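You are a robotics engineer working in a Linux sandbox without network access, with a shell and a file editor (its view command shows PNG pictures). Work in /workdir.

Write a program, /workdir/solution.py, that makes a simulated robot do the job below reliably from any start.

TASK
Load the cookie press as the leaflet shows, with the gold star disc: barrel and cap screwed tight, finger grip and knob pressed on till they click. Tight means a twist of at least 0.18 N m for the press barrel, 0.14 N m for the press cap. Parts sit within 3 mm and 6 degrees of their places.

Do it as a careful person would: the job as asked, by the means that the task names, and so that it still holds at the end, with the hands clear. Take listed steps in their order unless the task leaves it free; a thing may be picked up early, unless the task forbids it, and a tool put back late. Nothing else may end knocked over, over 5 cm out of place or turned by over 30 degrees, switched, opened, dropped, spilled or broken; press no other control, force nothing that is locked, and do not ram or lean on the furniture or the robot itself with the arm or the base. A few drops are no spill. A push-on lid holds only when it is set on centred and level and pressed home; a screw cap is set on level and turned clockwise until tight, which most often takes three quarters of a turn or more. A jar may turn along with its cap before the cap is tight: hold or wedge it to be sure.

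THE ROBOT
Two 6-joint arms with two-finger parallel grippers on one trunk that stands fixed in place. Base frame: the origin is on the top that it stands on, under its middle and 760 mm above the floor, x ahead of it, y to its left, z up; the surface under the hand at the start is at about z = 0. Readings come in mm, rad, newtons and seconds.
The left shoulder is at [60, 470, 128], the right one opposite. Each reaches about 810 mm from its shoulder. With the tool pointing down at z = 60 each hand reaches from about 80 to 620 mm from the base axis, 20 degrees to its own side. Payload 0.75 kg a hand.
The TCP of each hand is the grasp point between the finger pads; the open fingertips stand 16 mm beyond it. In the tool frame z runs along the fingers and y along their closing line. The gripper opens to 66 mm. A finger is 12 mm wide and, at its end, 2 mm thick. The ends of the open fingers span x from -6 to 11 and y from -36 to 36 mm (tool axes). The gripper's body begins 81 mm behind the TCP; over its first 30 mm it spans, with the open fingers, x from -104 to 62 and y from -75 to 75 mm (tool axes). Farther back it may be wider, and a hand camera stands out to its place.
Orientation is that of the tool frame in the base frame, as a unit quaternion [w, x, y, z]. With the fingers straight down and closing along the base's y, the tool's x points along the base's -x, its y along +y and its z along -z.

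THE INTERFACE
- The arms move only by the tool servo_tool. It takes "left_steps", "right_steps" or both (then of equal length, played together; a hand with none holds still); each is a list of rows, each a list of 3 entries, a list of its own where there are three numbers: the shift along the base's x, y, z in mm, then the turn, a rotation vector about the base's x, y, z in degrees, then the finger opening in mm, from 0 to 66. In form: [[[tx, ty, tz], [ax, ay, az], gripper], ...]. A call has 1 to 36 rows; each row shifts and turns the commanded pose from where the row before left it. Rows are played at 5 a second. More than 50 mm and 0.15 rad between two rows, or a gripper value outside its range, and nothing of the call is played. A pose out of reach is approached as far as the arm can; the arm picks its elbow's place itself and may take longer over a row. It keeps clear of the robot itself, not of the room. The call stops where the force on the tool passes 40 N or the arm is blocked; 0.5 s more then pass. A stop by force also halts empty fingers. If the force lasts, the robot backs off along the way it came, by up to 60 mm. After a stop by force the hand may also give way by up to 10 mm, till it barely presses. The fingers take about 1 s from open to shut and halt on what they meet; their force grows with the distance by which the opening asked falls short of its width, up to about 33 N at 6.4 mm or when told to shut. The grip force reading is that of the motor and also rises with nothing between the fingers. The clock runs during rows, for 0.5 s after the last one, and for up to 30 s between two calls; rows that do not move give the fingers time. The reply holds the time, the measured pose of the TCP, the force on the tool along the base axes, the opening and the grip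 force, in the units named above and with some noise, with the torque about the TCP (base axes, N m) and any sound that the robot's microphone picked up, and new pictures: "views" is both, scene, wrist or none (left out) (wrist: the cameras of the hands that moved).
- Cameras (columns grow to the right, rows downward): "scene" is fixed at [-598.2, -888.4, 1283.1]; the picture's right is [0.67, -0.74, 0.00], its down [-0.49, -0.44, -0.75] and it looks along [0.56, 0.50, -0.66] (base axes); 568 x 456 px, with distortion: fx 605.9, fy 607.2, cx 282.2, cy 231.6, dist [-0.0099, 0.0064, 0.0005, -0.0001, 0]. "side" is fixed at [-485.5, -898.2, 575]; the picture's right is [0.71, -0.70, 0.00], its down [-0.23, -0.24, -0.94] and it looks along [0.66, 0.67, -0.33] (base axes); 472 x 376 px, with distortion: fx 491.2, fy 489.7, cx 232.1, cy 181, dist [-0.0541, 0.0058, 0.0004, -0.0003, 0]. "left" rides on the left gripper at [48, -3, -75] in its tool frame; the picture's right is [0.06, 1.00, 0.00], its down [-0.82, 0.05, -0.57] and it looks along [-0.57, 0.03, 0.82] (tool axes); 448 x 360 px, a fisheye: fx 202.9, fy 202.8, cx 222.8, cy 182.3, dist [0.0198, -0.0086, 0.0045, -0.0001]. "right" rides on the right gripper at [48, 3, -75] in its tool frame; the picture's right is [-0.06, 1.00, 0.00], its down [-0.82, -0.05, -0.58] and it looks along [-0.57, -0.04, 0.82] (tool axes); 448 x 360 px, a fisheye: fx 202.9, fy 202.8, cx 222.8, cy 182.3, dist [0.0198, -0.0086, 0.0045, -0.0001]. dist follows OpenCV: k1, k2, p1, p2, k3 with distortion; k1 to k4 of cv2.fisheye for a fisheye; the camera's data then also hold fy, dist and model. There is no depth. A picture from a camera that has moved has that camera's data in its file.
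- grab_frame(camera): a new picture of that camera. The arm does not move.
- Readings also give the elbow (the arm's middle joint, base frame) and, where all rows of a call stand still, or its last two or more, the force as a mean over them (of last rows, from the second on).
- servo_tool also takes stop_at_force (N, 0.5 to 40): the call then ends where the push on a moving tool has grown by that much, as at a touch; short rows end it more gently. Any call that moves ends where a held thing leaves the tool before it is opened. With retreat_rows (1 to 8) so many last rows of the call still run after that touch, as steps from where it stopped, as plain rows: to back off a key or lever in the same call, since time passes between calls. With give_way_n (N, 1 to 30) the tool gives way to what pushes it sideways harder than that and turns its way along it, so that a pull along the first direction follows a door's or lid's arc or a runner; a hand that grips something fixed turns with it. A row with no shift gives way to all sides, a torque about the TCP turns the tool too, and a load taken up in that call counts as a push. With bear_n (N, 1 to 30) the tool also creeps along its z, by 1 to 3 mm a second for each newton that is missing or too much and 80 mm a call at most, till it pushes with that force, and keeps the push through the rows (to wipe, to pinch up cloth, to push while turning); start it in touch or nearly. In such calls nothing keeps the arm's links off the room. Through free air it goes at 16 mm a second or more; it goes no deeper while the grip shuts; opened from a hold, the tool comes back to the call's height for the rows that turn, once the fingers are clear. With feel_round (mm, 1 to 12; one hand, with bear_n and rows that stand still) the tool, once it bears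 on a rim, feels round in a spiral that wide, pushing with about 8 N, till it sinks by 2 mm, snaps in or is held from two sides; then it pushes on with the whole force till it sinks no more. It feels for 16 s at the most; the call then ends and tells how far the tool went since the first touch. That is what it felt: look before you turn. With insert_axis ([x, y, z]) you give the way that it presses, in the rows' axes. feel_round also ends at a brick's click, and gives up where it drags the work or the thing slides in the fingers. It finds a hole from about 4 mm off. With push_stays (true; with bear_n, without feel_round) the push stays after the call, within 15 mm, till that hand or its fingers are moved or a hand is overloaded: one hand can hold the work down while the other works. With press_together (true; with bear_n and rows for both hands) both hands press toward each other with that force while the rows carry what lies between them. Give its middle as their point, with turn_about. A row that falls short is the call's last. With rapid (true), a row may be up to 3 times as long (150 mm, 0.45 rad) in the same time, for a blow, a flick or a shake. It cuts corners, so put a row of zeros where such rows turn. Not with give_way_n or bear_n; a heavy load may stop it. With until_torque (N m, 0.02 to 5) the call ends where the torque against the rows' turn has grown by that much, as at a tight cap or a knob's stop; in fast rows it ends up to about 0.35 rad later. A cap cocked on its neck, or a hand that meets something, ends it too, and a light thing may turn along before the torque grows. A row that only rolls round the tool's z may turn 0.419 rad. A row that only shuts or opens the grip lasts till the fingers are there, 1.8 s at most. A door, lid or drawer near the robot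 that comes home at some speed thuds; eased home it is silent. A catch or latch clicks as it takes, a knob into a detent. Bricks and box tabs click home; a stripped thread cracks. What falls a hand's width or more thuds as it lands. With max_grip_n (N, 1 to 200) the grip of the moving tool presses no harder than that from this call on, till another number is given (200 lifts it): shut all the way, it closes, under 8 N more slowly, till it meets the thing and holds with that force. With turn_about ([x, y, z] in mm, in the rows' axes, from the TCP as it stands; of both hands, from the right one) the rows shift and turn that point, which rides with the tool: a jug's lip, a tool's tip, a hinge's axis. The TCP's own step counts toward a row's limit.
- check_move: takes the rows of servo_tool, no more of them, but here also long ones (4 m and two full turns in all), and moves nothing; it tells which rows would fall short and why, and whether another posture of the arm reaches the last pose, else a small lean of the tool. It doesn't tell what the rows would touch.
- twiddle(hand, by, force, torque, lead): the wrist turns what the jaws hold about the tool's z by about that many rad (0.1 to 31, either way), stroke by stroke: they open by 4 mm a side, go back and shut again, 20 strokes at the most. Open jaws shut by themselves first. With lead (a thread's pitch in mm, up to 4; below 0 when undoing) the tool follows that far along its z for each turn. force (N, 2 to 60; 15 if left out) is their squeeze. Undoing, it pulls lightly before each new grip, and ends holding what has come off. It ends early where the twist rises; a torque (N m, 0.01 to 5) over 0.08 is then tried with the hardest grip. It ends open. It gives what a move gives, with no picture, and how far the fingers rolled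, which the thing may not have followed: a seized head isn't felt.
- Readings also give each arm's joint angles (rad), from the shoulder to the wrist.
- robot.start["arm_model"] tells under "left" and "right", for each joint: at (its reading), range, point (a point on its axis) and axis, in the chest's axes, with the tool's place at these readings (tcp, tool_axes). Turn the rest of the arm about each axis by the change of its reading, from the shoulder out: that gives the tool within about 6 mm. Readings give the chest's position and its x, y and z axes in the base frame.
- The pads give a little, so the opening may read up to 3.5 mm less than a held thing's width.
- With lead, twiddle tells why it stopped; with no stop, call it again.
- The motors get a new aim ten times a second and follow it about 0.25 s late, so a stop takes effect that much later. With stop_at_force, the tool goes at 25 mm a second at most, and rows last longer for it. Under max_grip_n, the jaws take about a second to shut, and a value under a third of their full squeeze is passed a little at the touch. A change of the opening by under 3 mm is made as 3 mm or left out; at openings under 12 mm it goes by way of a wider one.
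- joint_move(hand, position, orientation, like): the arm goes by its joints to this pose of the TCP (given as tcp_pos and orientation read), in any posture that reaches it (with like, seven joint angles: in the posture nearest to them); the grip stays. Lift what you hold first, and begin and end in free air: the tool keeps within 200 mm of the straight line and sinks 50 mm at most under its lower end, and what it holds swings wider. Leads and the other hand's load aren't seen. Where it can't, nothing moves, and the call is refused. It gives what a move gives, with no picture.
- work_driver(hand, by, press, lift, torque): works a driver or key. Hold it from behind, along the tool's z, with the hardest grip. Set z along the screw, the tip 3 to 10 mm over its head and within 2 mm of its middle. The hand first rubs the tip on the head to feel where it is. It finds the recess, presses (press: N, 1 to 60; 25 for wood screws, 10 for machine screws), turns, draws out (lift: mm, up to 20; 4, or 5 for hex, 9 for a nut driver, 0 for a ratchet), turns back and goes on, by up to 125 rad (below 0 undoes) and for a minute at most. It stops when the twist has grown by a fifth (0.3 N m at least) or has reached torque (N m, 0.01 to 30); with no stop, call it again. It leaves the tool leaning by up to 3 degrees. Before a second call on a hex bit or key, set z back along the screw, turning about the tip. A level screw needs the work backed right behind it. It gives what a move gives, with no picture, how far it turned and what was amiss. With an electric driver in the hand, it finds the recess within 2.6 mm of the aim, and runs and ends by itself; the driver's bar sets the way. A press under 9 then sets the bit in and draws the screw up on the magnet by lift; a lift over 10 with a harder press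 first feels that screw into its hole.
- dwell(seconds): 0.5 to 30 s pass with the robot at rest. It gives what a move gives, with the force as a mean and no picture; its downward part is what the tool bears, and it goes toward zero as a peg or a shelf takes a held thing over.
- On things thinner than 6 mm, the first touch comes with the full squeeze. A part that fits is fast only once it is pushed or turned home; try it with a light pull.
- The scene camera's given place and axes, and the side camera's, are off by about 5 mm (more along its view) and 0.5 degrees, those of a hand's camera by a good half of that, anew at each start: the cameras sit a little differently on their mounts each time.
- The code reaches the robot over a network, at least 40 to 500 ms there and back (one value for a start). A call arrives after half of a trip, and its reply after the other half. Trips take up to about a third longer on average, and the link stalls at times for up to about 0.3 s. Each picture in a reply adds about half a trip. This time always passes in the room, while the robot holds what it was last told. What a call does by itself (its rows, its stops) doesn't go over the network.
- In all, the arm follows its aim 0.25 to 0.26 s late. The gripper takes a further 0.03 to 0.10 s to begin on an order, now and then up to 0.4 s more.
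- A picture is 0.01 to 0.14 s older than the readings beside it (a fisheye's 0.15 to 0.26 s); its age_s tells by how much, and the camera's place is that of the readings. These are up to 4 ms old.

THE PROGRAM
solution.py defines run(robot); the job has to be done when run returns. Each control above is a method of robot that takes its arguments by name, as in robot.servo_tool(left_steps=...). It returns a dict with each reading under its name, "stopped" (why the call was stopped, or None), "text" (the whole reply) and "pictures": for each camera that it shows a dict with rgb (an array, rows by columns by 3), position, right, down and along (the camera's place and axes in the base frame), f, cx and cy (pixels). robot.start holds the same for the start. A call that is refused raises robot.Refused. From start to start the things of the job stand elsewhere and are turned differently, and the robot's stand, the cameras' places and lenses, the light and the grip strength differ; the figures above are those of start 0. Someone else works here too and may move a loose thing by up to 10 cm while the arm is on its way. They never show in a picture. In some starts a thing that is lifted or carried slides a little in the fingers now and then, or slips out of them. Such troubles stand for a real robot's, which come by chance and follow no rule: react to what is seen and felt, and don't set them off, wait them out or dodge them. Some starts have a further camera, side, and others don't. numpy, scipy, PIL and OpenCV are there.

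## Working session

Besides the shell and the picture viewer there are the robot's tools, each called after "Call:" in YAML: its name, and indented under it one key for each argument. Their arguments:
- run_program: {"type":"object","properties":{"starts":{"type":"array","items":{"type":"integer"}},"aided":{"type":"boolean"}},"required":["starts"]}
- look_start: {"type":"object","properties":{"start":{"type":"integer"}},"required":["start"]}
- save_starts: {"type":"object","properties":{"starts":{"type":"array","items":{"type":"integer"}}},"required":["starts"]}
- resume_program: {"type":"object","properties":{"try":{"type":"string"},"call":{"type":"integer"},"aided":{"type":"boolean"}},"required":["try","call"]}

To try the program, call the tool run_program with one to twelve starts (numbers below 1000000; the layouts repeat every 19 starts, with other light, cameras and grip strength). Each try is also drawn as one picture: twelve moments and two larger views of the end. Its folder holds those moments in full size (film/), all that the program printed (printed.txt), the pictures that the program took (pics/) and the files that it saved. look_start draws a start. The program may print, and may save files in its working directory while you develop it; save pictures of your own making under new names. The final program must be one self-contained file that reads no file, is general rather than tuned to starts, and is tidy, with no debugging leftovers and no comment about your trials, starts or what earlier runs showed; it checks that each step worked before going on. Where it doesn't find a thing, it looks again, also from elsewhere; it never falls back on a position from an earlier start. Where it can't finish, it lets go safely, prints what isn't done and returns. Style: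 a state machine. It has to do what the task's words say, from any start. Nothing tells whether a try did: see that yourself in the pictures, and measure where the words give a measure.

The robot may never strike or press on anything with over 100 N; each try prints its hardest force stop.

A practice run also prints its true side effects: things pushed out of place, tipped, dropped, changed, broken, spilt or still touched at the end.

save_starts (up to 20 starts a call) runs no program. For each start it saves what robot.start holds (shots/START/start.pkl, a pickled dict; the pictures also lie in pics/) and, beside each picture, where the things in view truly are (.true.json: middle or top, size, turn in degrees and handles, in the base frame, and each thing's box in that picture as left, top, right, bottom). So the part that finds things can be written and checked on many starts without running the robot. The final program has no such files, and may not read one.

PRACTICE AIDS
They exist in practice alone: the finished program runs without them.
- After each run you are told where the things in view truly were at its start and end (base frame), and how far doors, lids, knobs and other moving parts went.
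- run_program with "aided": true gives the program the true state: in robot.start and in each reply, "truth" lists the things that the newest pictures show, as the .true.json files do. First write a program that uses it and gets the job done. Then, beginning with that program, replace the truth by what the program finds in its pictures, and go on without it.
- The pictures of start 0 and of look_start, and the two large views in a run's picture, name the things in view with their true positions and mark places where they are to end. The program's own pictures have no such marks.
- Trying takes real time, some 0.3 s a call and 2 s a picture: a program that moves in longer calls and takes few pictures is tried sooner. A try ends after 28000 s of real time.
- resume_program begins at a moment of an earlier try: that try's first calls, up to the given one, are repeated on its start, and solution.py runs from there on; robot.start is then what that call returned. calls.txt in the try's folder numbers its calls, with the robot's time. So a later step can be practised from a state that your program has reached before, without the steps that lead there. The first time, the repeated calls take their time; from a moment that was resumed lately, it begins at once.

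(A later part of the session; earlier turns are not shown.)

```bash
cd /workdir && cat src/e_*.py src/f_*.py
```

```text
# ---------------------------------------------------------------- things and where they are

# Colours as ranges of lightness, redness and yellowness over the board's own.
COPPER = ((-1.2, 0.19, -0.45), (0.6, 0.5, -0.14))
GOLD = ((-0.9, -0.08, 0.23), (0.8, 0.2, 0.5))
SILVER = ((-0.5, -0.3, -0.16), (0.9, -0.06, -0.04))
STEEL = ((-1.5, -0.3, -0.1), (-0.1, -0.1, 0.02))
PALE = ((-0.5, -0.1, 0.08), (0.7, 0.05, 0.19))
WHITE = ((0.0, -0.22, -0.02), (0.7, -0.11, 0.06))
BLACK = ((-2.0, -0.15, -0.16), (-1.05, 0.02, 0.02))
SLATE = ((-1.5, -0.22, -0.1), (-0.6, -0.08, 0.02))

# Ways for a part to rest: its tilts in degrees, points on it that show its colour, and points round it that don't.
Rest = namedtuple("Rest", "tilts inside outside")


def standing(inside, outside, tilts=(0,)):
    return Rest(tilts, rings(*inside), rings(*outside))


def lying(tilts, radius, bottom, top):
    inside = [(0, y * radius, z) for y in (-0.5, 0, 0.5) for z in np.linspace(bottom + 3, top - 3, 6)]
    beside = [(0, y * (radius + 9), z) for y in (-1, 1) for z in np.linspace(bottom, top, 4)]
    beyond = [(0, y * radius, z) for y in (-0.6, 0.6) for z in (bottom - 10, top + 10)]
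    return Rest(tilts, np.array(inside), np.array(beside + beyond))


def bars(apart, height):
    return np.array([(x, y, height) for x in (-40, -30, -20, 20, 30, 40) for y in (-apart, apart)], float)


def spread(sideways, upward=0.0, lean=0.0, twist=0.0):
    return np.array([sideways, sideways, upward, lean * DEG, lean * DEG, twist * DEG])


class Thing:
    """A rigid thing whose pose is estimated relative to its carrier: the room, a hand or another thing."""

    def __init__(self, belief, name, shape, contrast, colour=None, *rests):
        self.belief, self.name, self.shape, self.colour, self.rests = belief, name, shape, colour, rests
        self.contrast = np.array(contrast)
        self.block = belief.add(np.zeros(6))
        self.carrier = self.base = self.lost_at = None

    def put(self, where, sigma, carrier=None):
        """Start the estimate afresh."""
        self.carrier = carrier
        self.belief.fade(self.block, 0.0, np.zeros(6))
        self.base = self.base_for(where)
        self.loosen(sigma)

    def base_for(self, where):
        relative = where if self.carrier is None else inverse(self.carrier.pose) @ where
        return relative @ inverse(offset(self.belief.mean[self.block]))

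    def loosen(self, sigma):
        axes = np.kron(np.eye(2), self.pose[:3, :3])
        self.belief.cov[self.block, self.block] += axes.T @ np.diag(np.square(sigma)) @ axes

    def lose(self):
        self.lost_at = self.place
        self.carrier = self.base = None

    @property
    def root(self):
        return self.carrier.root if isinstance(self.carrier, Thing) else self

    @property
    def known(self):
        return self.root.base is not None

    @property
    def relative(self):
        return self.base @ offset(self.belief.mean[self.block])

    @property
    def pose(self):
        return self.relative if self.carrier is None else self.carrier.pose @ self.relative

    @property
    def place(self):
        return self.pose[:3, 3]

    def at(self, height):
        return apply(self.pose, UP * height)

    def sensitivity(self):
        result = np.zeros((6, len(self.belief.mean))) if self.carrier is None else self.carrier.sensitivity()
        where = self.pose
        result[:, self.block] = twists(where[:3, 3], where[:3, :3] @ turn(-self.belief.mean[self.block][3:]))
        return result


class Match:
    """The edges that a picture shows near one outline, as a measurement of its pose from the camera."""
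    EDGE_NOISE = 0.7

    def __init__(self, picture, outline, sensitivity, cov, contrast, widest, reach):
        points, eye = outline[:, :3], picture.camera[:3, 3]
        pixels, normals = picture.trace(outline)
        middle = points.mean(0)
        self.sensitivity = np.linalg.solve(twists(middle), sensitivity)
        scale = picture.focal[0] / np.linalg.norm(points - eye, axis=1)

        def planes(moved):
            at = pixels + normals * moved[:, None]
            plane = unit(np.cross(picture.rays(at + normals[:, ::-1] * [-1, 1]), picture.rays(at))) * scale[:, None]
            return np.c_[plane, np.cross(points - middle, plane)], np.sum(plane * (points - eye), 1)

        rows = planes(np.zeros(len(points)))[0]
        doubt = 3 * np.percentile(np.sqrt(np.sum(rows @ (self.sensitivity @ cov @ self.sensitivity.T) * rows, 1)), 80)
        slide, self.reach = min(widest, doubt), float(np.clip(doubt, 1.5, reach))
        moved, strength = picture.find_edges(pixels, normals, slide if slide > self.reach else 0, self.reach, contrast)
        self.rows, self.misfit = planes(moved)
        self.strength, self.clarity = np.tanh(strength / 0.2), outline[:, 9]
        size = np.linalg.norm(points - middle, axis=1).mean()
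        sight, pixel = unit(middle - eye), 1 / np.median(scale)
        self.floor = np.diag([(0.05 + 0.2 * pixel) ** 2] * 3 + [(0.25 * pixel / size) ** 2] * 3)
        self.floor[:3, :3] += np.outer(sight, sight) * (0.2 * pixel / size * np.linalg.norm(middle - eye)) ** 2

    def residual(self, step):
        return self.misfit + self.rows @ (self.sensitivity @ step)

    def evidence(self, step, scale):
        """Information matrix and gradient over the belief, with stray edges weighted down."""
        weights = self.strength * np.sqrt(self.clarity) / (1 + (self.residual(step) / scale) ** 2)
        weights /= self.EDGE_NOISE ** 2
        information = self.rows.T @ (self.rows * weights[:, None])
        damping = self.sensitivity.T @ np.linalg.inv(np.eye(6) + information @ self.floor)
        return damping @ information @ self.sensitivity, damping @ (self.rows.T @ (weights * self.misfit))

    def agreement(self, step):
        return np.average((self.strength > 0.3) & (abs(self.residual(step)) < 0.9), weights=self.clarity)


class World:
    """The board and the parts, and the looks that keep track of them."""
    FEWEST_POINTS = 10
    AGREED = 0.45
    PASSES = ((18, 4), (4, 3), (0, 2), (0, 1.5))       # how far an outline may slide, and each point snap, in pixels

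    def __init__(self, arms, belief):
        self.arms, self.belief = arms, belief
        self.board = Thing(belief, "board", BOARD, (1, 1, 1))
        self.parts = [
            Thing(belief, "foot", FOOT, (0.6, 2, 1.5), COPPER, standing([(27, 20)], [(42, 8), (9, 8)])),
            Thing(belief, "star disc", DISC, (0.5, 1, 2), GOLD, standing([(19, 2)], [(31, 0)])),
            Thing(belief, "other disc", DISC, (0.5, 2, 1), SILVER, standing([(19, 2)], [(31, 0)])),
            Thing(belief, "barrel", BARREL, (1, 2, 1.5), STEEL, standing([(18, 115)], [(31, 115), (31, 0)]),
                  lying((90,), 25, 0, 115)),
            Thing(belief, "dough", DOUGH, (1, 1.5, 2.5), PALE, standing([(13, 78), (10, 15)], [(29, 76), (29, 2)]),
                  lying((90,), 21, 0, 78)),
            Thing(belief, "plunger", PLUNGER, (1, 2, 1), WHITE, standing([(16, 8)], [(30, 4)]),
                  lying((100,), 22, 0, 8)),
            Thing(belief, "cap", CAP, (0.6, 2, 1.5), COPPER, standing([(23, 15), (13, 16)], [(38, 8)], (0, 143, 180)),
                  lying((90,), 29, 0, 15)),
            Thing(belief, "finger grip", GRIP, (1, 1, 0.5), BLACK, Rest((0, 180), bars(4, 9), bars(19, 8))),
            Thing(belief, "knob", KNOB, (1, 1, 0.5), SLATE, standing([(11, 23)], [(24, 23)], (0, 180)),
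                  lying((68, 90), 17, 10, 31)),
        ]
        (self.foot, self.star, self.clover, self.barrel, self.dough, self.plunger, self.cap, self.grip,
         self.knob) = self.parts

    @property
    def known_parts(self):
        return [part for part in self.parts if part.known]

    @property
    def press(self):
        """The foot and all that has been put on it."""
        return [part for part in self.parts if part.root is self.foot]

    def hidden(self, outline, picture, owner):
        """Which points of an outline a part or the other arm hides from the camera."""
        points, eye = outline[:, :3], picture.camera[:3, 3]
        result = np.zeros(len(points), bool)
        for part in self.known_parts:
            to_part, shape = inverse(part.pose), part.shape
            starts = apply(to_part, points + 0.3 * outline[:, 6:9] * (part is owner))
            rays = unit(apply(to_part, eye) - starts)
            middle, size = UP * shape.height / 2, np.hypot(shape.radius, shape.height / 2)
            nearest = np.sum((middle - starts) * rays, 1)
            close = np.linalg.norm(starts + rays * nearest[:, None] - middle, axis=1) < size
            steps = np.maximum(nearest[close, None] + np.arange(-size, size, 1.0), 1.0)
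            result[close] |= shape.contains(starts[close, None] + rays[close, None] * steps[..., None]).any(1)
        for other in self.arms:
            if other is not picture.arm:
                spheres = other.spheres(other.angles, other.width)
                rays, length = unit(points - eye), np.linalg.norm(points - eye, axis=1)
                depth = np.clip(rays @ (spheres[:, :3] - eye).T, 0, length[:, None] - 3)
                gap = np.linalg.norm(eye + rays[:, None] * depth[..., None] - spheres[:, :3], axis=2)
                result |= (gap < spheres[:, 3] + 1).any(1)
        return result

    def outline(self, thing, picture):
        """The stretches of a thing's outline that the picture should show, in the base frame."""
        where, arm = thing.pose, picture.arm
        eye = apply(inverse(where), picture.camera[:3, 3])
        step = 10.0 if thing is self.board else np.clip(np.linalg.norm(eye - UP * thing.shape.height / 2) / 60, 1.5, 4)
        rows = placed(where, thing.shape.outline(eye, step))
        rows = rows[~self.hidden(rows, picture, thing)]
        if thing is arm.held is self.dough:
            squash = np.diag([1, min(1, (arm.width + 0.5) / (2 * DOUGH.radius)), 1, 1])
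            rows = placed(arm.pose @ squash @ inverse(arm.pose), rows)
        return rows[picture.shows(picture.project(rows[:, :3]))]

    def outline_if(self, part, where, picture):
        base, part.base = part.base, part.base_for(where)
        outline = self.outline(part, picture)
        part.base = base
        return outline

    def support(self, part, where, pictures):
        """How much of the part's outline the pictures show if it is there."""
        shown, expected = 0.0, 0.0
        for picture in pictures:
            outline = self.outline_if(part, where, picture)
            if len(outline) >= self.FEWEST_POINTS:
                strength = picture.find_edges(*picture.trace(outline), 2, 1.2, part.contrast)[1]
                shown += np.tanh(strength / 0.15) @ outline[:, 9] ** 2
                expected += np.sum(outline[:, 9] ** 2)
        return shown / max(expected, 2 * self.FEWEST_POINTS)

    def track_slide(self, picture):
        """Follow a held part that has slid down between the fingers."""
        arm, part = picture.arm, picture.arm.held
        spare = apply(part.pose, part.shape.corners)[:, 2].max() - apply(arm.pose, FINGERTIP)[:, 2].min()
        places = [shifted(part.pose, -UP * slide) for slide in np.arange(0, max(spare, 0) + 3, 1.5)]
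        support = [self.support(part, where, [picture]) for where in places]
        if max(support) > support[0] + 0.12:
            part.put(places[np.argmax(support)], spread(1.5, 1.5, 3, 3), arm)

    def matches(self, picture, things, widest, reach):
        picture.locate()
        arm, own, cov = picture.arm, picture.arm.camera_sensitivity(), self.belief.cov
        result = {}
        for thing in things:
            outline = self.outline(thing, picture)
            if len(outline) >= self.FEWEST_POINTS:
                result[thing] = Match(picture, outline, thing.sensitivity() - own, cov, thing.contrast, widest, reach)
        for side in (-1, 1) if arm.held is None and arm.width > 25 else ():
            outline = placed(arm.pose, finger_outline(side, arm.width))
            result[side] = Match(picture, outline, arm.sensitivity() - own, cov, [0.6, 0, 0], widest, reach)
        return result

    def fit(self, picture, things, passes, start=None):
        """Iterated Kalman update. Returns the new covariance and how well each outline agrees."""
        belief = self.belief
        prior = belief.mean.copy()
        belief.mean = prior if start is None else start
        for widest, reach in passes:
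            matches = self.matches(picture, things, widest, reach)
            step, gain = np.zeros(len(prior)), np.eye(len(prior))
            for scale in (4.0, 2.0, 1.0, 0.5, 0.35, 0.35):
                terms = [match.evidence(step, scale * match.reach) for match in matches.values()]
                if terms:
                    information, gradient = map(sum, zip(*terms))
                    gain = np.linalg.inv(np.eye(len(prior)) + belief.cov @ information)
                    step = gain @ (prior - belief.mean - belief.cov @ gradient)
            belief.mean = belief.mean + step
        cov = gain @ belief.cov
        return (cov + cov.T) / 2, {thing: match.agreement(step) for thing, match in matches.items()}

    def absorb(self, picture):
        """Learn from a picture, leaving out what isn't where it should be. Returns the agreement of each thing."""
        if picture.arm.held is not None:
            self.track_slide(picture)
        things, prior = [self.board] + self.known_parts, self.belief.mean.copy()
        cov, agreement = self.fit(picture, things, self.PASSES)
        doubtful = [part for part in self.parts if agreement.get(part, 1.0) < self.AGREED]
        if doubtful:
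            self.belief.mean = prior
            cov, again = self.fit(picture, [thing for thing in things if thing not in doubtful], self.PASSES)
            agreement.update(again)
        self.belief.cov = cov
        for part in doubtful:
            if part.carrier is None or part is picture.arm.held:
                sigma = spread(6, twist=8) if part.carrier is None else spread(3, 4, 5)
                agreement[part] = self.refit(picture, part, sigma, agreement[part])
        picture.locate()
        return agreement

    def refit(self, picture, part, sigma, agreement):
        """Try whether a part fits clearly better a little way off. Returns its agreement."""
        belief = self.belief
        before = belief.mean.copy(), belief.cov.copy()
        part.loosen(sigma)
        belief.cov, again = self.fit(picture, [part], self.PASSES)
        if again.get(part, 0.0) > max(0.5, agreement + 0.15):
            return again[part]
        belief.mean, belief.cov = before
        return agreement


# ---------------------------------------------------------------- finding things

def search_board(picture):
    """Rough pose of the board, its x to the left: the rectangle whose inside is richer in colour than its outside."""
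    cell, half = 5.0, 60
    xs, ys = np.arange(-100, 600, cell), np.arange(-550, 600, cell)
    pixels = picture.project(np.stack(np.broadcast_arrays(xs[:, None], ys, BOARD_TOP), -1))
    richness = picture.sample(pixels, picture.colour) @ np.float32([0.15, 2.5, 1.0])
    seen = picture.shows(pixels).astype(np.float32)
    around = cv2.GaussianBlur(richness * seen, (0, 0), 8) / (cv2.GaussianBlur(seen, (0, 0), 8) + 1e-3)
    contrast = np.tanh((richness - around) / 0.06) * seen
    grid = np.stack(np.meshgrid(*[np.arange(-half, half + 1) * cell] * 2, indexing="ij"), -1)
    best = (-np.inf, None)
    for yaw in np.arange(0, 180, 3) * DEG:
        depth = (BOARD_HALF - abs(grid @ turn(UP * yaw)[:2, :2])).min(-1)
        kernel = (depth / 14 * np.exp(-0.5 * (depth / 14) ** 2)).astype(np.float32)
        score = cv2.filter2D(contrast, -1, kernel, borderType=cv2.BORDER_CONSTANT)
        row, column = np.unravel_index(score.argmax(), score.shape)
        if score.max() > best[0]:
            best = (score.max(), pose([xs[row], ys[column], 0], turn(UP * yaw)))
    return best[1]


def best_draw(outlines, sensitivity, cov, count):
    """The draw of the unknowns whose motion lays the outlines, one for each picture, best on the edges."""
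    best, random = np.zeros(len(cov)), np.random.default_rng(0)
    for scale, blur in ((1.1, 3.0), (0.35, 2.5), (0.12, 1.5)):
        draws = best + scale * random.multivariate_normal(0 * best, cov, count, method="eigh", check_valid="ignore")
        motions, scores = (draws @ sensitivity.T)[:, None], np.zeros(count)
        for picture, outline in outlines.items():
            if len(outline):
                points, normals = outline[:, :3], picture.trace(outline)[1]
                smooth = cv2.GaussianBlur(picture.colour * np.float32([0.5, 2, 1.5]), (0, 0), blur)
                pixels = picture.project(points + motions[..., :3] + np.cross(motions[..., 3:], points))
                slope = sum(picture.sample(pixels, cv2.Sobel(smooth, -1, 1 - i, i)) * normals[:, i, None] for i in (0, 1))
                scores += np.sum(np.tanh(np.linalg.norm(slope, axis=-1) * blur / 0.8) * picture.shows(pixels), 1)
        best = draws[scores.argmax()]
    return best


def anchor(world, picture):
    """Tie an arm's first picture to the board, if the board's edges confirm it."""
    belief, board, arm = world.belief, world.board, picture.arm
    before = belief.mean.copy(), belief.cov.copy(), board.base
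    belief.cov, _ = world.fit(picture, [], ((26, 5), (6, 4), (0, 3), (0, 1.5)))
    picture.locate()
    things = [board] + world.known_parts
    if board.known:
        outline = np.vstack([world.outline(thing, picture)[::3] for thing in things])
        start = belief.mean + best_draw({picture: outline}, board.sensitivity() - arm.camera_sensitivity(),
                                        belief.cov, 5000)
        passes = ((8, 4), (0, 3), (0, 2), (0, 1.5))
    else:
        board.put(search_board(picture), spread(40, twist=8))
        start, passes = None, [(0, reach) for reach in (12, 9, 6, 4, 3, 2, 1.5)]
    belief.cov, agreement = world.fit(picture, things, passes, start)
    arm.anchored = agreement.get(board, 0) > 0.55
    if not arm.anchored:
        belief.mean, belief.cov, board.base = before


Offer = namedtuple("Offer", "score part where")


class Search:
    """Looks for parts on and around the board, in several pictures at once."""
    SOFTNESS = np.array([0.15, 0.025, 0.025])
    DISC_STAND = 8.0

    def __init__(self, world, pictures):
        self.world, self.pictures = world, pictures
        flat = np.stack(np.meshgrid(*[np.arange(-half, half, 4.0) for half in BOARD_HALF + 130]), -1).reshape(-1, 2)
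        self.beyond = (abs(flat) - BOARD_HALF).max(1)
        self.ground = apply(world.board.pose, np.c_[flat, BOARD_TOP * (self.beyond < 0)])
        self.colours = []
        for picture in pictures:
            pixels = picture.project(self.ground[self.beyond < 0])
            board = np.median(picture.sample(pixels[picture.shows(pixels)], picture.colour), 0)
            self.colours.append(picture.colour - board)

    def likeness(self, part):
        """For each picture, how much each pixel is of the part's colour."""
        beyond = [(colours - np.clip(colours, *part.colour)) / self.SOFTNESS for colours in self.colours]
        return [np.exp(-0.5 * np.square(image).sum(-1)).astype(np.float32) for image in beyond]

    def mean(self, images, places, probes):
        """The mean of the images over the probes round each place, as far as they are in view."""
        total, count = 0.0, 0.0
        for picture, image in zip(self.pictures, images):
            pixels = picture.project(places[:, None] + probes)
            shown = picture.shows(pixels)
            total, count = total + (picture.sample(pixels, image) * shown).sum(1), count + shown.sum(1)
        return total / np.maximum(count, 1.3 * len(probes))

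    def patches(self, part, rest, tilt_angle, likeness):
        """The poses, for one way to rest, at which the part's colour shows best."""
        axes, heart = turn([0, tilt_angle, 0]), rest.inside.mean(0)
        height = ((heart - part.shape.corners) @ axes[2]).max() + self.DISC_STAND * (part.shape is DISC)
        places = self.ground[self.beyond < (0 if part.lost_at is None else np.inf)] + UP * height
        nearby = [cv2.dilate(image, np.ones((31, 31))) for image in likeness]
        places = places[self.mean(nearby, places, np.zeros((1, 3))) > 0.4]
        if not len(places):
            return
        symmetric = part.shape is not GRIP and abs(axes[2, 2]) > 0.99
        turns = [turn(UP * yaw * DEG) @ axes for yaw in range(0, 1 if symmetric else 360, 10)]
        scores = np.array([self.mean(likeness, places, (rest.inside - heart) @ axes.T) *
                           (1 - self.mean(likeness, places, (rest.outside - heart) @ axes.T)) for axes in turns])
        for _ in range(5 if symmetric else 12):
            way, spot = np.unravel_index(scores.argmax(), scores.shape)
            if scores[way, spot] < 0.15:
                return
            yield scores[way, spot], pose(places[spot], turns[way]) @ pose(-heart)
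            alike = abs(wrapped(np.arange(len(turns)) - way, 36)) < 5
            scores[np.ix_(alike, np.linalg.norm(places - places[spot], axis=1) < 25)] = 0

    def offers(self, part):
        """Poses that the part may have, scored by colour and outline. Only a lost part may have fallen over."""
        likeness = self.likeness(part)
        for rest in part.rests:
            for degrees in rest.tilts:
                if degrees and part.lost_at is None:
                    continue
                for colour, where in self.patches(part, rest, degrees * DEG, likeness):
                    outlines = {picture: self.world.outline_if(part, where, picture)[::2] for picture in self.pictures}
                    heart = apply(where, rest.inside.mean(0))
                    move = best_draw(outlines, twists(heart), np.diag(spread(5, twist=10) ** 2), 400)
                    where = shifted(turned_about(heart, move[3:]) @ where, move[:3])
                    support = self.world.support(part, where, self.pictures)
                    yield Offer(np.sqrt(colour) * support * (0.93 if degrees else 1), part, where)

    def find(self, wanted):
        """Give each wanted part the best pose that no other part explains."""
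        for score, part, where in sorted((o for part in wanted for o in self.offers(part)), key=lambda o: -o.score):
            middle = apply(where, UP * part.shape.height / 2)
            taken = [other.at(other.shape.height / 2) for other in self.world.known_parts]
            if score < 0.33 or part.known or any(np.linalg.norm((middle - other)[:2]) < 28 for other in taken):
                continue
            if part.shape in (BARREL, DOUGH) and tilt(where) > 1 and (part.lost_at - middle) @ where[:3, 2] > 0:
                where = turned_about(middle, UP * np.pi) @ where       # it fell away from where its lower end was
            astray = part.shape is DISC and part.lost_at is not None    # it may be off its stand, or lean on it
            part.put(where, spread(5, 5, 10) if astray else spread(4, 0.1, 0.05, 5))
```

```bash
cd /workdir && cat src/g_*.py src/h_*.py
```

```text
# ---------------------------------------------------------------- planning

Stop = namedtuple("Stop", "angles place room")


def hand_at(place, yaw, lean=0.0):
    """The pose of a tool that pinches at this place."""
    return pose(place, tool_axes(yaw, lean)) @ pose(-PINCH)


class Planner:
    """Chooses poses and ways that keep a hand clear of the parts and over the board."""
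    ROOM = 20.0

    def __init__(self, world):
        self.world = world

    def clearance(self, arm, spheres, ignored=()):
        """The least gap between the spheres and the parts that stand about or the other arm."""
        gaps = [100.0]
        for part in self.world.parts:
            if part.known and part is not arm.held and part not in ignored:
                local = apply(inverse(part.pose), spheres[:, :3])
                radius, bottom, top = part.shape.hull.T[:, :, None]
                across = np.maximum(np.hypot(local[:, 0], local[:, 1]) - radius, 0)
                along = np.maximum(np.maximum(bottom - local[:, 2], local[:, 2] - top), 0)
                gaps.append((np.hypot(across, along) - spheres[:, 3]).min())
        for other in self.world.link.arms:
            if other is not arm:
                theirs = other.spheres(other.angles, other.width)
                apart = np.linalg.norm(spheres[:, None, :3] - theirs[:, :3], axis=2)
                gaps.append((apart - spheres[:, 3:] - theirs[:, 3]).min() - 15)
        return min(gaps)

    def overhang(self, goal):
        """How far the hand stands out over the board's edge, where other things may stand."""
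        spheres = hand_spheres(66)
        local = apply(inverse(self.world.board.pose) @ goal, spheres[:, :3])
        return ((abs(local[:, :2]) - BOARD_HALF).max(1) + spheres[:, 3]).max()

    def cost(self, arm, goal, rise, ignored, roll):
        """How awkward it is to come straight down on the goal from so much higher."""
        total = (max(self.overhang(goal) - 15, 0) / 15) ** 2
        for height in (0, rise):
            angles = arm.posture(shifted(goal, UP * height))
            if angles is None:
                return np.inf
            spheres = arm.spheres(angles, 66)
            gap = min(self.clearance(arm, spheres, ignored), (spheres[10:, 2] - spheres[10:, 3]).min() - BOARD_TOP)
            total += (np.inf if gap < 2 else (max(22 - gap, 0) / 5) ** 2) + (max(0.9 - angles[2], 0) / 0.2) ** 2
        return total + 0.3 * (angles[5] - roll) ** 2 + 2 * angles[3] ** 2

    def side_cost(self, arm, goal):
        """How awkward it is to reach in from the side, under the other hand."""
        angles = arm.posture(goal)
        if angles is None:
            return np.inf
        gap = self.clearance(arm, arm.spheres(angles, 40), self.world.parts)
        return (max(12 - gap, 0) / 4) ** 2 + (max(0.8 - angles[4], 0) / 0.2) ** 2 + (max(self.overhang(goal) - 15, 0) / 15) ** 2

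    def best_pose(self, arm, place, lean, rise, yaws, ignored, roll=0.0):
        """The cost and the pose of the best way to pinch at a place."""
        goals = [hand_at(place, yaw, lean) for yaw in yaws]
        costs = [self.cost(arm, goal, rise, ignored, roll) for goal in goals]
        return min(costs), goals[np.argmin(costs)]

    def room(self, arm, angles):
        """The clearance of the arm and its load in a posture."""
        spheres = arm.spheres(angles, arm.width)
        if arm.held is not None:
            rim = rings((arm.held.shape.radius, 0), (arm.held.shape.radius / 2, 0))
            spheres = np.vstack([spheres, np.c_[apply(arm.true_chain(angles)[0] @ arm.held.relative, rim),
                                                np.full(len(rim), 2.0)]])
        return self.clearance(arm, spheres)

    def passable(self, arm, start, end):
        """Whether the straight way between two stops is free; near a cramped stop less room will do."""
        length = np.linalg.norm(end.place - start.place)
        shares = np.linspace(0, 1, int(length / 12 + abs(end.angles - start.angles).max() / 0.15) + 3)[1:-1]
        needed = np.minimum(start.room + 0.2 * length * shares, end.room + 0.2 * length * (1 - shares)) - 3
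        return all(self.room(arm, angles) >= min(need, self.ROOM)
                   for angles, need in zip(arm.line(start.angles, end.angles, shares), needed))

    def stops(self, arm, goal):
        """The start, the goal, and free places above and around both."""
        start = arm.pose
        poses = [shifted(end, UP * rise) for end in (start, goal) for rise in range(25, 260, 25)]
        poses += [shifted(end, by) for end, other in ((start, goal), (goal, start))
                  for by in rings((85, 0), (85, other[2, 3] - end[2, 3]))]
        farthest = max(self.overhang(start), self.overhang(goal), 15) + 1
        postures = [arm.angles, arm.posture(goal)] + [arm.posture(p) for p in poses if self.overhang(p) < farthest]
        if postures[1] is None:
            raise Trouble(f"the {arm.side} hand can't reach its goal")
        stops = [Stop(angles, arm.true_chain(angles)[0][:3, 3], self.room(arm, angles))
                 for angles in postures if angles is not None]
        return stops[:2] + [stop for stop in stops[2:] if stop.room > self.ROOM]

    def route(self, arm, goal, longest_leg):
        """Poses along the shortest free way to the goal."""
        stops = self.stops(arm, goal)
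        places = np.array([stop.place for stop in stops])
        apart = np.linalg.norm(places[:, None] - places, axis=2)
        queue, reached = [(0.0, 0.0, [0])], set()
        while queue:
            _, length, way = heappop(queue)
            if way[-1] in reached or (len(way) > 1 and not self.passable(arm, stops[way[-2]], stops[way[-1]])):
                continue
            if way[-1] == 1:
                legs = [(stops[a].angles, stops[b].angles, np.linspace(0, 1, int(apart[a, b] / longest_leg) + 2)[1:])
                        for a, b in zip(way, way[1:])]
                return [arm.true_chain(angles)[0] for leg in legs for angles in arm.line(*leg)]
            reached.add(way[-1])
            for stop, leg in enumerate(apart[way[-1]] + 30):
                heappush(queue, (length + leg + apart[stop, 1], length + leg, way + [stop]))
        raise Trouble(f"the {arm.side} hand finds no free way")


# ---------------------------------------------------------------- the job

State = Enum("State", "BEGIN SURVEY PLAN PICK CARRY DROP SCREW PRESS CHECK RECOVER END")

# An opening on the way home: a height on the held part has to pass a height on another thing's axis.
Gate = namedtuple("Gate", "thing height lead depth")

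# One picture of the leaflet. The part is pinched at the height hold, where it is so wide, and ends at
# the height seat on what takes it.
Step = namedtuple("Step", "part onto seat hold width squeeze leans gates ending torque deep_hold", defaults=(0, 0))


ROD_HOLD = np.array([2.0, 0.0, 3.0])


def leaflet(w):
    upright, leaning = (0, 10), (0, 10, 20, 30, 40)
    return [
        Step(w.star, w.foot, 12, 2, 49, 20, leaning[:3], [Gate(w.foot, 27, 0, np.inf)], State.DROP),
        Step(w.barrel, w.foot, 14, 58, 50, 200, (0,), [Gate(w.foot, 27, 0, 2.5)], State.SCREW, 0.18, 34),
        Step(w.dough, w.barrel, 0, 60, 38, 6, upright, [Gate(w.barrel, 115, 0, np.inf)], State.DROP),
        Step(w.plunger, w.barrel, 78, 70, 9.4, 200, leaning, [Gate(w.barrel, 115, 0, 34)], State.DROP),
        Step(w.cap, w.barrel, 103, 23, 21.7, 200, leaning[:4],
             [Gate(w.plunger, 107.7, 15, 30), Gate(w.barrel, 115, 0, 2.5)], State.SCREW, 0.14, 23),
        Step(w.grip, w.cap, 16, 7, 32, 200, leaning[:3],
             [Gate(w.plunger, 107.7, 0, 15), Gate(w.cap, 28, 0, 1.5)], State.PRESS),
        Step(w.knob, w.plunger, 96, 23, 35, 200, leaning, [Gate(w.plunger, 107.7, 0, 1.5)], State.PRESS),
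    ]


class Job:
    """The state machine: each state's method does its work and returns the next state."""
    FIRST_VIEWS = [(210, 130, 320), (230, 60, 280), (180, 200, 320), (270, 130, 280)]
    # Hands' places over the board: along it to the left, across it toward the robot, height, and turn in degrees.
    VIEWS = {"left": [(60, 10, 300, 0), (-30, 0, 235, 0), (130, 0, 240, 0), (20, 30, 260, -30), (100, -30, 260, 20),
                      (-60, 20, 210, -20), (170, 20, 260, -20), (60, 10, 240, 0)],
             "right": [(-250, 0, 230, 60), (-200, 0, 230, 0), (-220, 30, 260, 30)]}
    PARKING = {"left": (150, 10, 300, -20), "right": (-350, -20, 240, 30)}

    def __init__(self, robot):
        self.link, belief = Link(robot), Belief()
        self.left, self.right = self.link.arms = [Arm(self.link, side, belief) for side in ("left", "right")]
        self.world = World(self.link, belief)
        self.planner = Planner(self.world)
        self.steps = leaflet(self.world)
        self.arm, self.pick_axes, self.site = self.left, None, None
        self.home, self.troubles = None, 0

    @property
    def step(self):
        return self.steps[0]

    def run(self, state=State.BEGIN):
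        while state is not State.END:
            try:
                state = getattr(self, state.name.lower())()
            except Trouble as trouble:
                print(trouble)
                self.troubles += 1
                state = State.RECOVER if self.troubles < 4 else State.END

    # -- states

    def begin(self):
        """Bring the hands out of each other's way and find the board."""
        left, start = self.left, self.left.pose
        left.glide(shifted(start, UP * max(0, 370 - start[2, 3])))
        self.right.glide(pose([240, -300, 230], tool_axes(0)))
        left.glide(pose([200, 250, 370], tool_axes(0)))
        for place in self.FIRST_VIEWS:
            left.glide(pose(place, tool_axes(0)))
            if anchor(self.world, self.link.picture("left"), left):
                return State.SURVEY
        raise Trouble("the board isn't in sight")

    def survey(self):
        """Look the board over until a second picture has confirmed the place of every loose part."""
        world = self.world
        unsure = [part for part in world.parts if part.carrier is None]
        for count, picture in enumerate(self.views(self.left)):
            agreement = world.absorb(picture, self.left)
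            unsure = [part for part in unsure if agreement.get(part, 0) < 0.55]
            if count > 1 and not unsure:
                break
            for part in unsure:
                if part in agreement:
                    part.base = None
            Search(world, picture, self.left).find(unsure)
        for part in unsure:
            if part is not world.clover:
                raise Trouble(f"the {part.name} isn't in sight")
        if not self.right.anchored:
            self.right.anchored = any(anchor(world, picture, self.right) for picture in self.views(self.right))
            self.park(self.right)
        return State.PLAN

    def plan(self):
        if not self.steps:
            self.park(self.left)
            return State.END
        step, planner = self.step, self.planner
        stack = [part for part in self.world.parts if part.known and np.linalg.norm((part.place - step.onto.place)[:2]) < 10]
        first, last = step.gates[0], step.gates[-1]
        low = apply(last.thing.pose, UP * (last.height - last.lead + max(step.hold - last.depth, 0)))
        rise = apply(first.thing.pose, UP * (first.height + step.hold + 20))[2] - low[2]
        yaws = np.arange(0, 360, 12) * DEG
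        pick_yaws = yaws if isinstance(step.part.shape, Lathe) else (
            heading(step.part.pose[:3, 0]) + np.array([-15, 0, 15, 165, 180, 195]) * DEG)
        offers = []
        for lean in np.array(step.leans) * DEG:
            picking, pick = planner.best_pose(self.left, apply(step.part.pose, UP * step.hold), lean, 50, pick_yaws, [step.part])
            if picking < np.inf:
                placing, site = planner.best_pose(self.left, low, lean, rise, yaws, stack,
                                                  2.7 * (step.ending is State.SCREW and lean == 0))
                offers.append((picking + placing + (lean / (15 * DEG)) ** 2, pick, site))
        _, pick, self.site = min(offers, key=lambda offer: offer[0])
        self.pick_axes = pick[:3, :3]
        return State.PICK

    def pick(self):
        step, arm, part = self.step, self.arm, self.step.part

        def over(height):
            return pose(apply(part.pose, UP * step.hold) + UP * height, self.pick_axes) @ pose(-PINCH)

        top = part.shape.height - step.hold + 5
        self.travel(over(top + 40))
        part.loosen(spread(3, 0, 0))
        self.expect(part)
        arm.glide(over(top + 8), 80)
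        self.expect(part)
        self.sink(over, PINCH, 0.0, 7.0)
        self.look()
        self.home = part.place
        self.take()
        self.look()
        arm.glide(shifted(arm.pose, UP * 30), 80)
        self.watch_load()
        return State.CARRY

    def carry(self):
        step = self.step
        first = step.gates[0]
        self.travel(self.through(first, first.lead + 30))
        self.world.foot.loosen(spread(2, 0, 0))
        self.watch_load()
        if step.part is self.world.knob:
            self.brace()
        for gate in step.gates:
            self.thread(gate)
        return step.ending

    def drop(self):
        self.let_go()
        return State.CHECK

    def screw(self):
        step, arm, gate = self.step, self.arm, self.step.gates[-1]
        self.sink(lambda height: self.through(gate, height), self.lead_point(gate), -20, 1.5)
        self.look()
        for stroke in range(7):
            if stroke or tilt(arm.pose) < np.pi - 4 * DEG:
                self.take_again()
            tight = self.turn_stroke()
            self.ease_off()
            if tight:
                self.let_go()
                return State.CHECK
        raise Trouble(f"the {step.part.name} doesn't come tight")

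    def press(self):
        arm, gate = self.arm, self.step.gates[-1]
        point = self.lead_point(gate)
        self.link.heard = ""
        self.sink(lambda height: self.through(gate, height), point, -14, 1.5)
        pushing, pulling = arm.pose, self.right.pose
        for force in np.arange(8, 35, 3):
            if "snap" in self.link.heard or arm.miss(pushing, point)[2] > 11:
                break
            if self.bracing:
                self.right.lean_on([pulling] * 2, ROD_HOLD, -force)
            arm.lean_on([pushing] * 2, point, force)
        if self.bracing:
            for share in (0.5, 0):
                arm.lean_on([pushing] * 2, point, force * share)
                self.right.lean_on([pulling] * 2, ROD_HOLD, -force * share)
            self.free_rod()
            arm.glide(self.through(gate, self.step.seat - gate.height + 1), 40)
        else:
            self.ease_off()
        self.let_go()
        return State.CHECK

    def brace(self):
        """Hold the rod with the other hand, so that the push on the knob doesn't crush the dough."""
        right, plunger = self.right, self.world.plunger
        now = self.left.angles
        self.left.angles = self.left.posture(self.through(self.step.gates[0], -12))
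        offers = [hand_at(apply(plunger.pose, UP * 72), yaw * DEG, lean * DEG) @ pose(PINCH - ROD_HOLD)
                  for yaw in range(30, 160, 8) for lean in (52, 60, 68)]
        goal = min(offers, key=lambda goal: self.planner.side_cost(right, goal))
        self.left.angles = now

        def before(distance):
            back = -unit(goal[:3, 2] * [1, 1, 0]) * distance
            return pose(apply(plunger.pose, UP * 72) + back, goal[:3, :3]) @ pose(-ROD_HOLD)

        right.opening = 40.0
        self.travel(before(80), right)
        for distance in (30, 0):
            self.look(right)
            right.glide(before(distance), 60)
        self.look(right)
        for _ in range(3):
            right.creep(before(0), ROD_HOLD)
        right.grip(0, 200)
        plunger.put(plunger.pose, spread(1, 1, 0.5), right)
        right.glide(shifted(right.pose, UP * 6), 30)
        self.look()

    @property
    def bracing(self):
        return self.world.plunger.carrier is self.right

    def free_rod(self):
        right, world = self.right, self.world
        right.grip(40)
        world.plunger.put(world.barrel.pose @ pose(UP * 78), spread(0.8, 1, 1), world.barrel)
        right.glide(shifted(right.pose, -unit(right.pose[:3, 2] * [1, 1, 0]) * 80), 80)
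        self.park(right)

    def check(self):
        self.arm.glide(shifted(self.arm.pose, UP * 20))
        self.world.foot.loosen(spread(2, 0, 0))
        self.look()
        self.steps.pop(0)
        self.troubles = 0
        return State.PLAN

    def recover(self):
        arm = self.arm
        if arm.held is not None and arm.width > 3:
            self.put_down()
        arm.held = None
        arm.grip(66)
        arm.glide(shifted(arm.pose, UP * max(0, 200 - arm.pose[2, 3])))
        return State.SURVEY

    # -- what the states are made of

    def over_board(self, along, across, height, yaw):
        return self.world.board.pose @ pose([along, across, height], tool_axes((yaw - 90) * DEG))

    def views(self, arm):
        """Pictures of the board from one place after another."""
        for view in self.VIEWS[arm.side]:
            if arm.posture(self.over_board(*view)) is not None:
                self.travel(self.over_board(*view), arm)
                yield self.link.picture(arm.side)

    def park(self, arm):
        self.travel(self.over_board(*self.PARKING[arm.side]), arm)

    def expect(self, part):
        """Look, and make sure that the part is still where it was seen."""
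        if self.look().get(part, 0) < 0.45:
            raise Trouble(f"the {part.name} isn't where it was")

    def look(self, arm=None):
        arm = arm or self.arm
        return self.world.absorb(self.link.picture(arm.side), arm)

    def watch_load(self):
        """Make sure that the part is still in the fingers, about where they took it."""
        arm, part = self.arm, self.arm.held
        if arm.width < self.step.width - 6:
            arm.held = part.base = part.carrier = None
            raise Trouble(f"the {part.name} fell out of the fingers")
        part.loosen(spread(0.4, 0.7, 0.25))
        self.look()
        if apply(inverse(part.relative), PINCH)[2] > self.step.hold + 12:
            raise Trouble(f"the {part.name} slid in the fingers")

    def travel(self, goal, arm=None, watchful=True):
        arm = arm or self.arm
        watchful = watchful and arm.held is not None
        for stop in self.planner.route(arm, goal, 70 if watchful else np.inf):
            if abs(difference(stop, arm.pose) / np.repeat([6, 0.05], 3)).max() > 1:
                arm.glide(stop)
                if watchful:
                    self.watch_load()

    def put_down(self):
        """Stand the held part on the board: on the spot if it touches it, else where it came from."""
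        arm, part = self.arm, self.arm.held
        if part.place[2] > BOARD_TOP + 6:
            point = part.relative[:3, 3]
            axes = turn(np.cross(pose(axes=self.pick_axes)[:3, :3] @ part.relative[:3, 2], UP)) @ self.pick_axes

            def over(height):
                return pose(self.home + UP * height - axes @ point, axes)

            self.travel(over(15), watchful=False)
            self.sink(over, point, -6, 2.0, 3.0)
        arm.grip(66)
        arm.held = None
        part.put(pose(np.r_[part.place[:2], part.rest], turn(UP * heading(part.pose[:3, 0]))),
                 spread(3, 0.1, 0.05, 5 * isinstance(part.shape, Prism)))

    def lead_point(self, gate):
        return apply(self.arm.held.relative, UP * gate.lead)

    def through(self, gate, above):
        """The tool's pose that has the held part upright and so high over the gate."""
        axes = turn(np.cross((self.site @ self.arm.held.relative)[:3, 2], UP)) @ self.site[:3, :3]
        return pose(apply(gate.thing.pose, UP * gate.height) + UP * above - axes @ self.lead_point(gate), axes)

    def sink(self, over, point, end, stride, wander=1.0):
        """Feel the way down the line over(height), keeping to it. Returns whether something is in the way."""
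        arm, level, stalled = self.arm, 3.0, 0.0
        for _ in range(150):
            miss = arm.miss(over(0), point)
            height = -miss[2]
            if height < end + 0.6:
                return False
            step = min(stride, height - end) * (1.0 if np.hypot(*miss[:2]) < wander else 0.2)
            arm.creep(over(height - step), point)
            sunk = height + arm.miss(over(0), point)[2]
            stalled = max(0.0, stalled + step - 2 * sunk)
            if arm.push > level + 3 or stalled > 12:
                return True
            if sunk > 0.7 * step:
                level = max(level, (level + arm.push) / 2)
                arm.weigh()
        return True

    def thread(self, gate):
        """Lower the held part through a gate; where it lands on the rim, lift it and try again."""
        arm = self.arm

        def over(height):
            return self.through(gate, height)

        for _ in range(8):
            point = self.lead_point(gate)
            if -arm.miss(over(0), point)[2] > 22:
                arm.glide(over(16), 60)
            self.look()
            end = -gate.depth if gate.depth < np.inf else 2.2 - ((FINGERTIP - point) @ over(0)[2, :3]).min()
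            self.sink(over, point, max(end, 0.0) + 4, 3.0, 1.5)
            self.look()
            point = self.lead_point(gate)
            if not self.sink(over, point, max(end, -4.0), 1.3, 0.6):
                self.sink(over, point, end, 4.0, 1.5)
                return
            arm.glide(over(max(end, 0.0) + 12), 40)
            self.world.foot.loosen(spread(1.5, 0, 0))
            arm.held.loosen(spread(0.5, 0.5, 1))
        raise Trouble(f"the {arm.held.name} doesn't go onto the {gate.thing.name}")

    def turn_stroke(self):
        """Turn the held part clockwise as far as the wrist goes. Returns whether it came tight.

        The foot stands loose, so the hand presses it on the board, the harder the more it has to twist.
        """
        arm, start, needed = self.arm, self.arm.pose, self.step.torque
        point = apply(arm.held.relative, UP * apply(inverse(arm.held.relative), PINCH)[2])
        centre, turned, force, twists_felt = apply(start, point), 0.0, 10.0, [0.0] * 8
        tight = False
        while arm.angles[5] > -2.6 and not tight:
            rows = int(np.clip((arm.angles[5] + 2.7) / 0.12, 1, 5 if force == 10 else 1))
            angles = turned + 0.12 * np.arange(1, rows + 1)
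            level = shifted(start, UP * (apply(arm.pose, point) - centre)[2])
            arm.lean_on([turned_about(centre, -UP * angle) @ level for angle in angles], point, force)
            turned, twists_felt = angles[-1], twists_felt[1:] + [arm.twist]
            tight = min(twists_felt[-2:]) > needed + 0.12 or (min(twists_felt) > needed and np.mean(twists_felt) > needed + 0.07)
            force = force + np.clip(27 - arm.push, -4, 4) if arm.twist > 0.13 else force - 4
            force = np.clip(force, 10, 30)
        return tight

    def ease_off(self):
        """Stop pressing and lift a hair, so that the fingers drag nothing along when they open."""
        arm, goal = self.arm, shifted(self.arm.pose, UP * 2.5)
        arm.lean_on([arm.pose] * 2, PINCH, 1)
        for _ in range(6):
            if arm.miss(goal, PINCH)[2] > 1:
                arm.creep(shifted(arm.pose, UP * 1.5), PINCH)
        arm.weigh()

    def take_again(self):
        """Open the fingers, wind the wrist back round the part and take hold again, straight from above."""
        step, arm, part = self.step, self.arm, self.step.part
        self.release(66)
        self.world.foot.loosen(spread(2, 0, 0))
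        self.look()
        place = apply(part.pose, UP * step.hold)
        arm.glide(hand_at(place, heading(-arm.pose[:3, 0])), 60)
        yaws = heading(-arm.pose[:3, 0]) + np.linspace(0, 2.7 - arm.angles[5], 45)
        path = [arm.angles]
        for yaw in yaws[1:]:
            path.append(arm.solve(hand_at(place, yaw), path[-1]))
        arm.follow(path[1:])
        self.look()
        place = apply(part.pose, UP * step.deep_hold)
        self.sink(lambda height: hand_at(place + UP * height, yaws[-1]), PINCH, 0.0, 7.0, 2.0)
        arm.creep(hand_at(place, yaws[-1]), PINCH)
        self.take()

    def take(self):
        step, arm, part = self.step, self.arm, self.step.part
        arm.grip(0, step.squeeze)
        if abs(arm.width - step.width) > 4:
            raise Trouble(f"the fingers missed the {part.name}")
        relative = inverse(arm.pose) @ part.pose
        relative[1, 3] -= apply(relative, UP * step.hold)[1]
        part.put(arm.pose @ relative, spread(0.7, 0.7, 0.5, 3 * isinstance(part.shape, Prism)), arm)
        arm.held = part

    def release(self, opening):
        step, arm = self.step, self.arm
        axes = turn(UP * heading((inverse(step.onto.pose) @ step.part.pose)[:3, 0]))
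        arm.grip(opening)
        arm.held = None
        step.part.put(step.onto.pose @ pose(UP * step.seat, axes), spread(0.8, 2.5, 1.5, 3 * isinstance(step.part.shape, Prism)), step.onto)

    def let_go(self):
        step, arm = self.step, self.arm
        self.release(min(66, step.width + 25))
        arm.glide(shifted(arm.pose, UP * (step.part.shape.height - step.hold + 12)), 60)
        arm.opening = 66.0


def run(robot):
    Job(robot).run()
```

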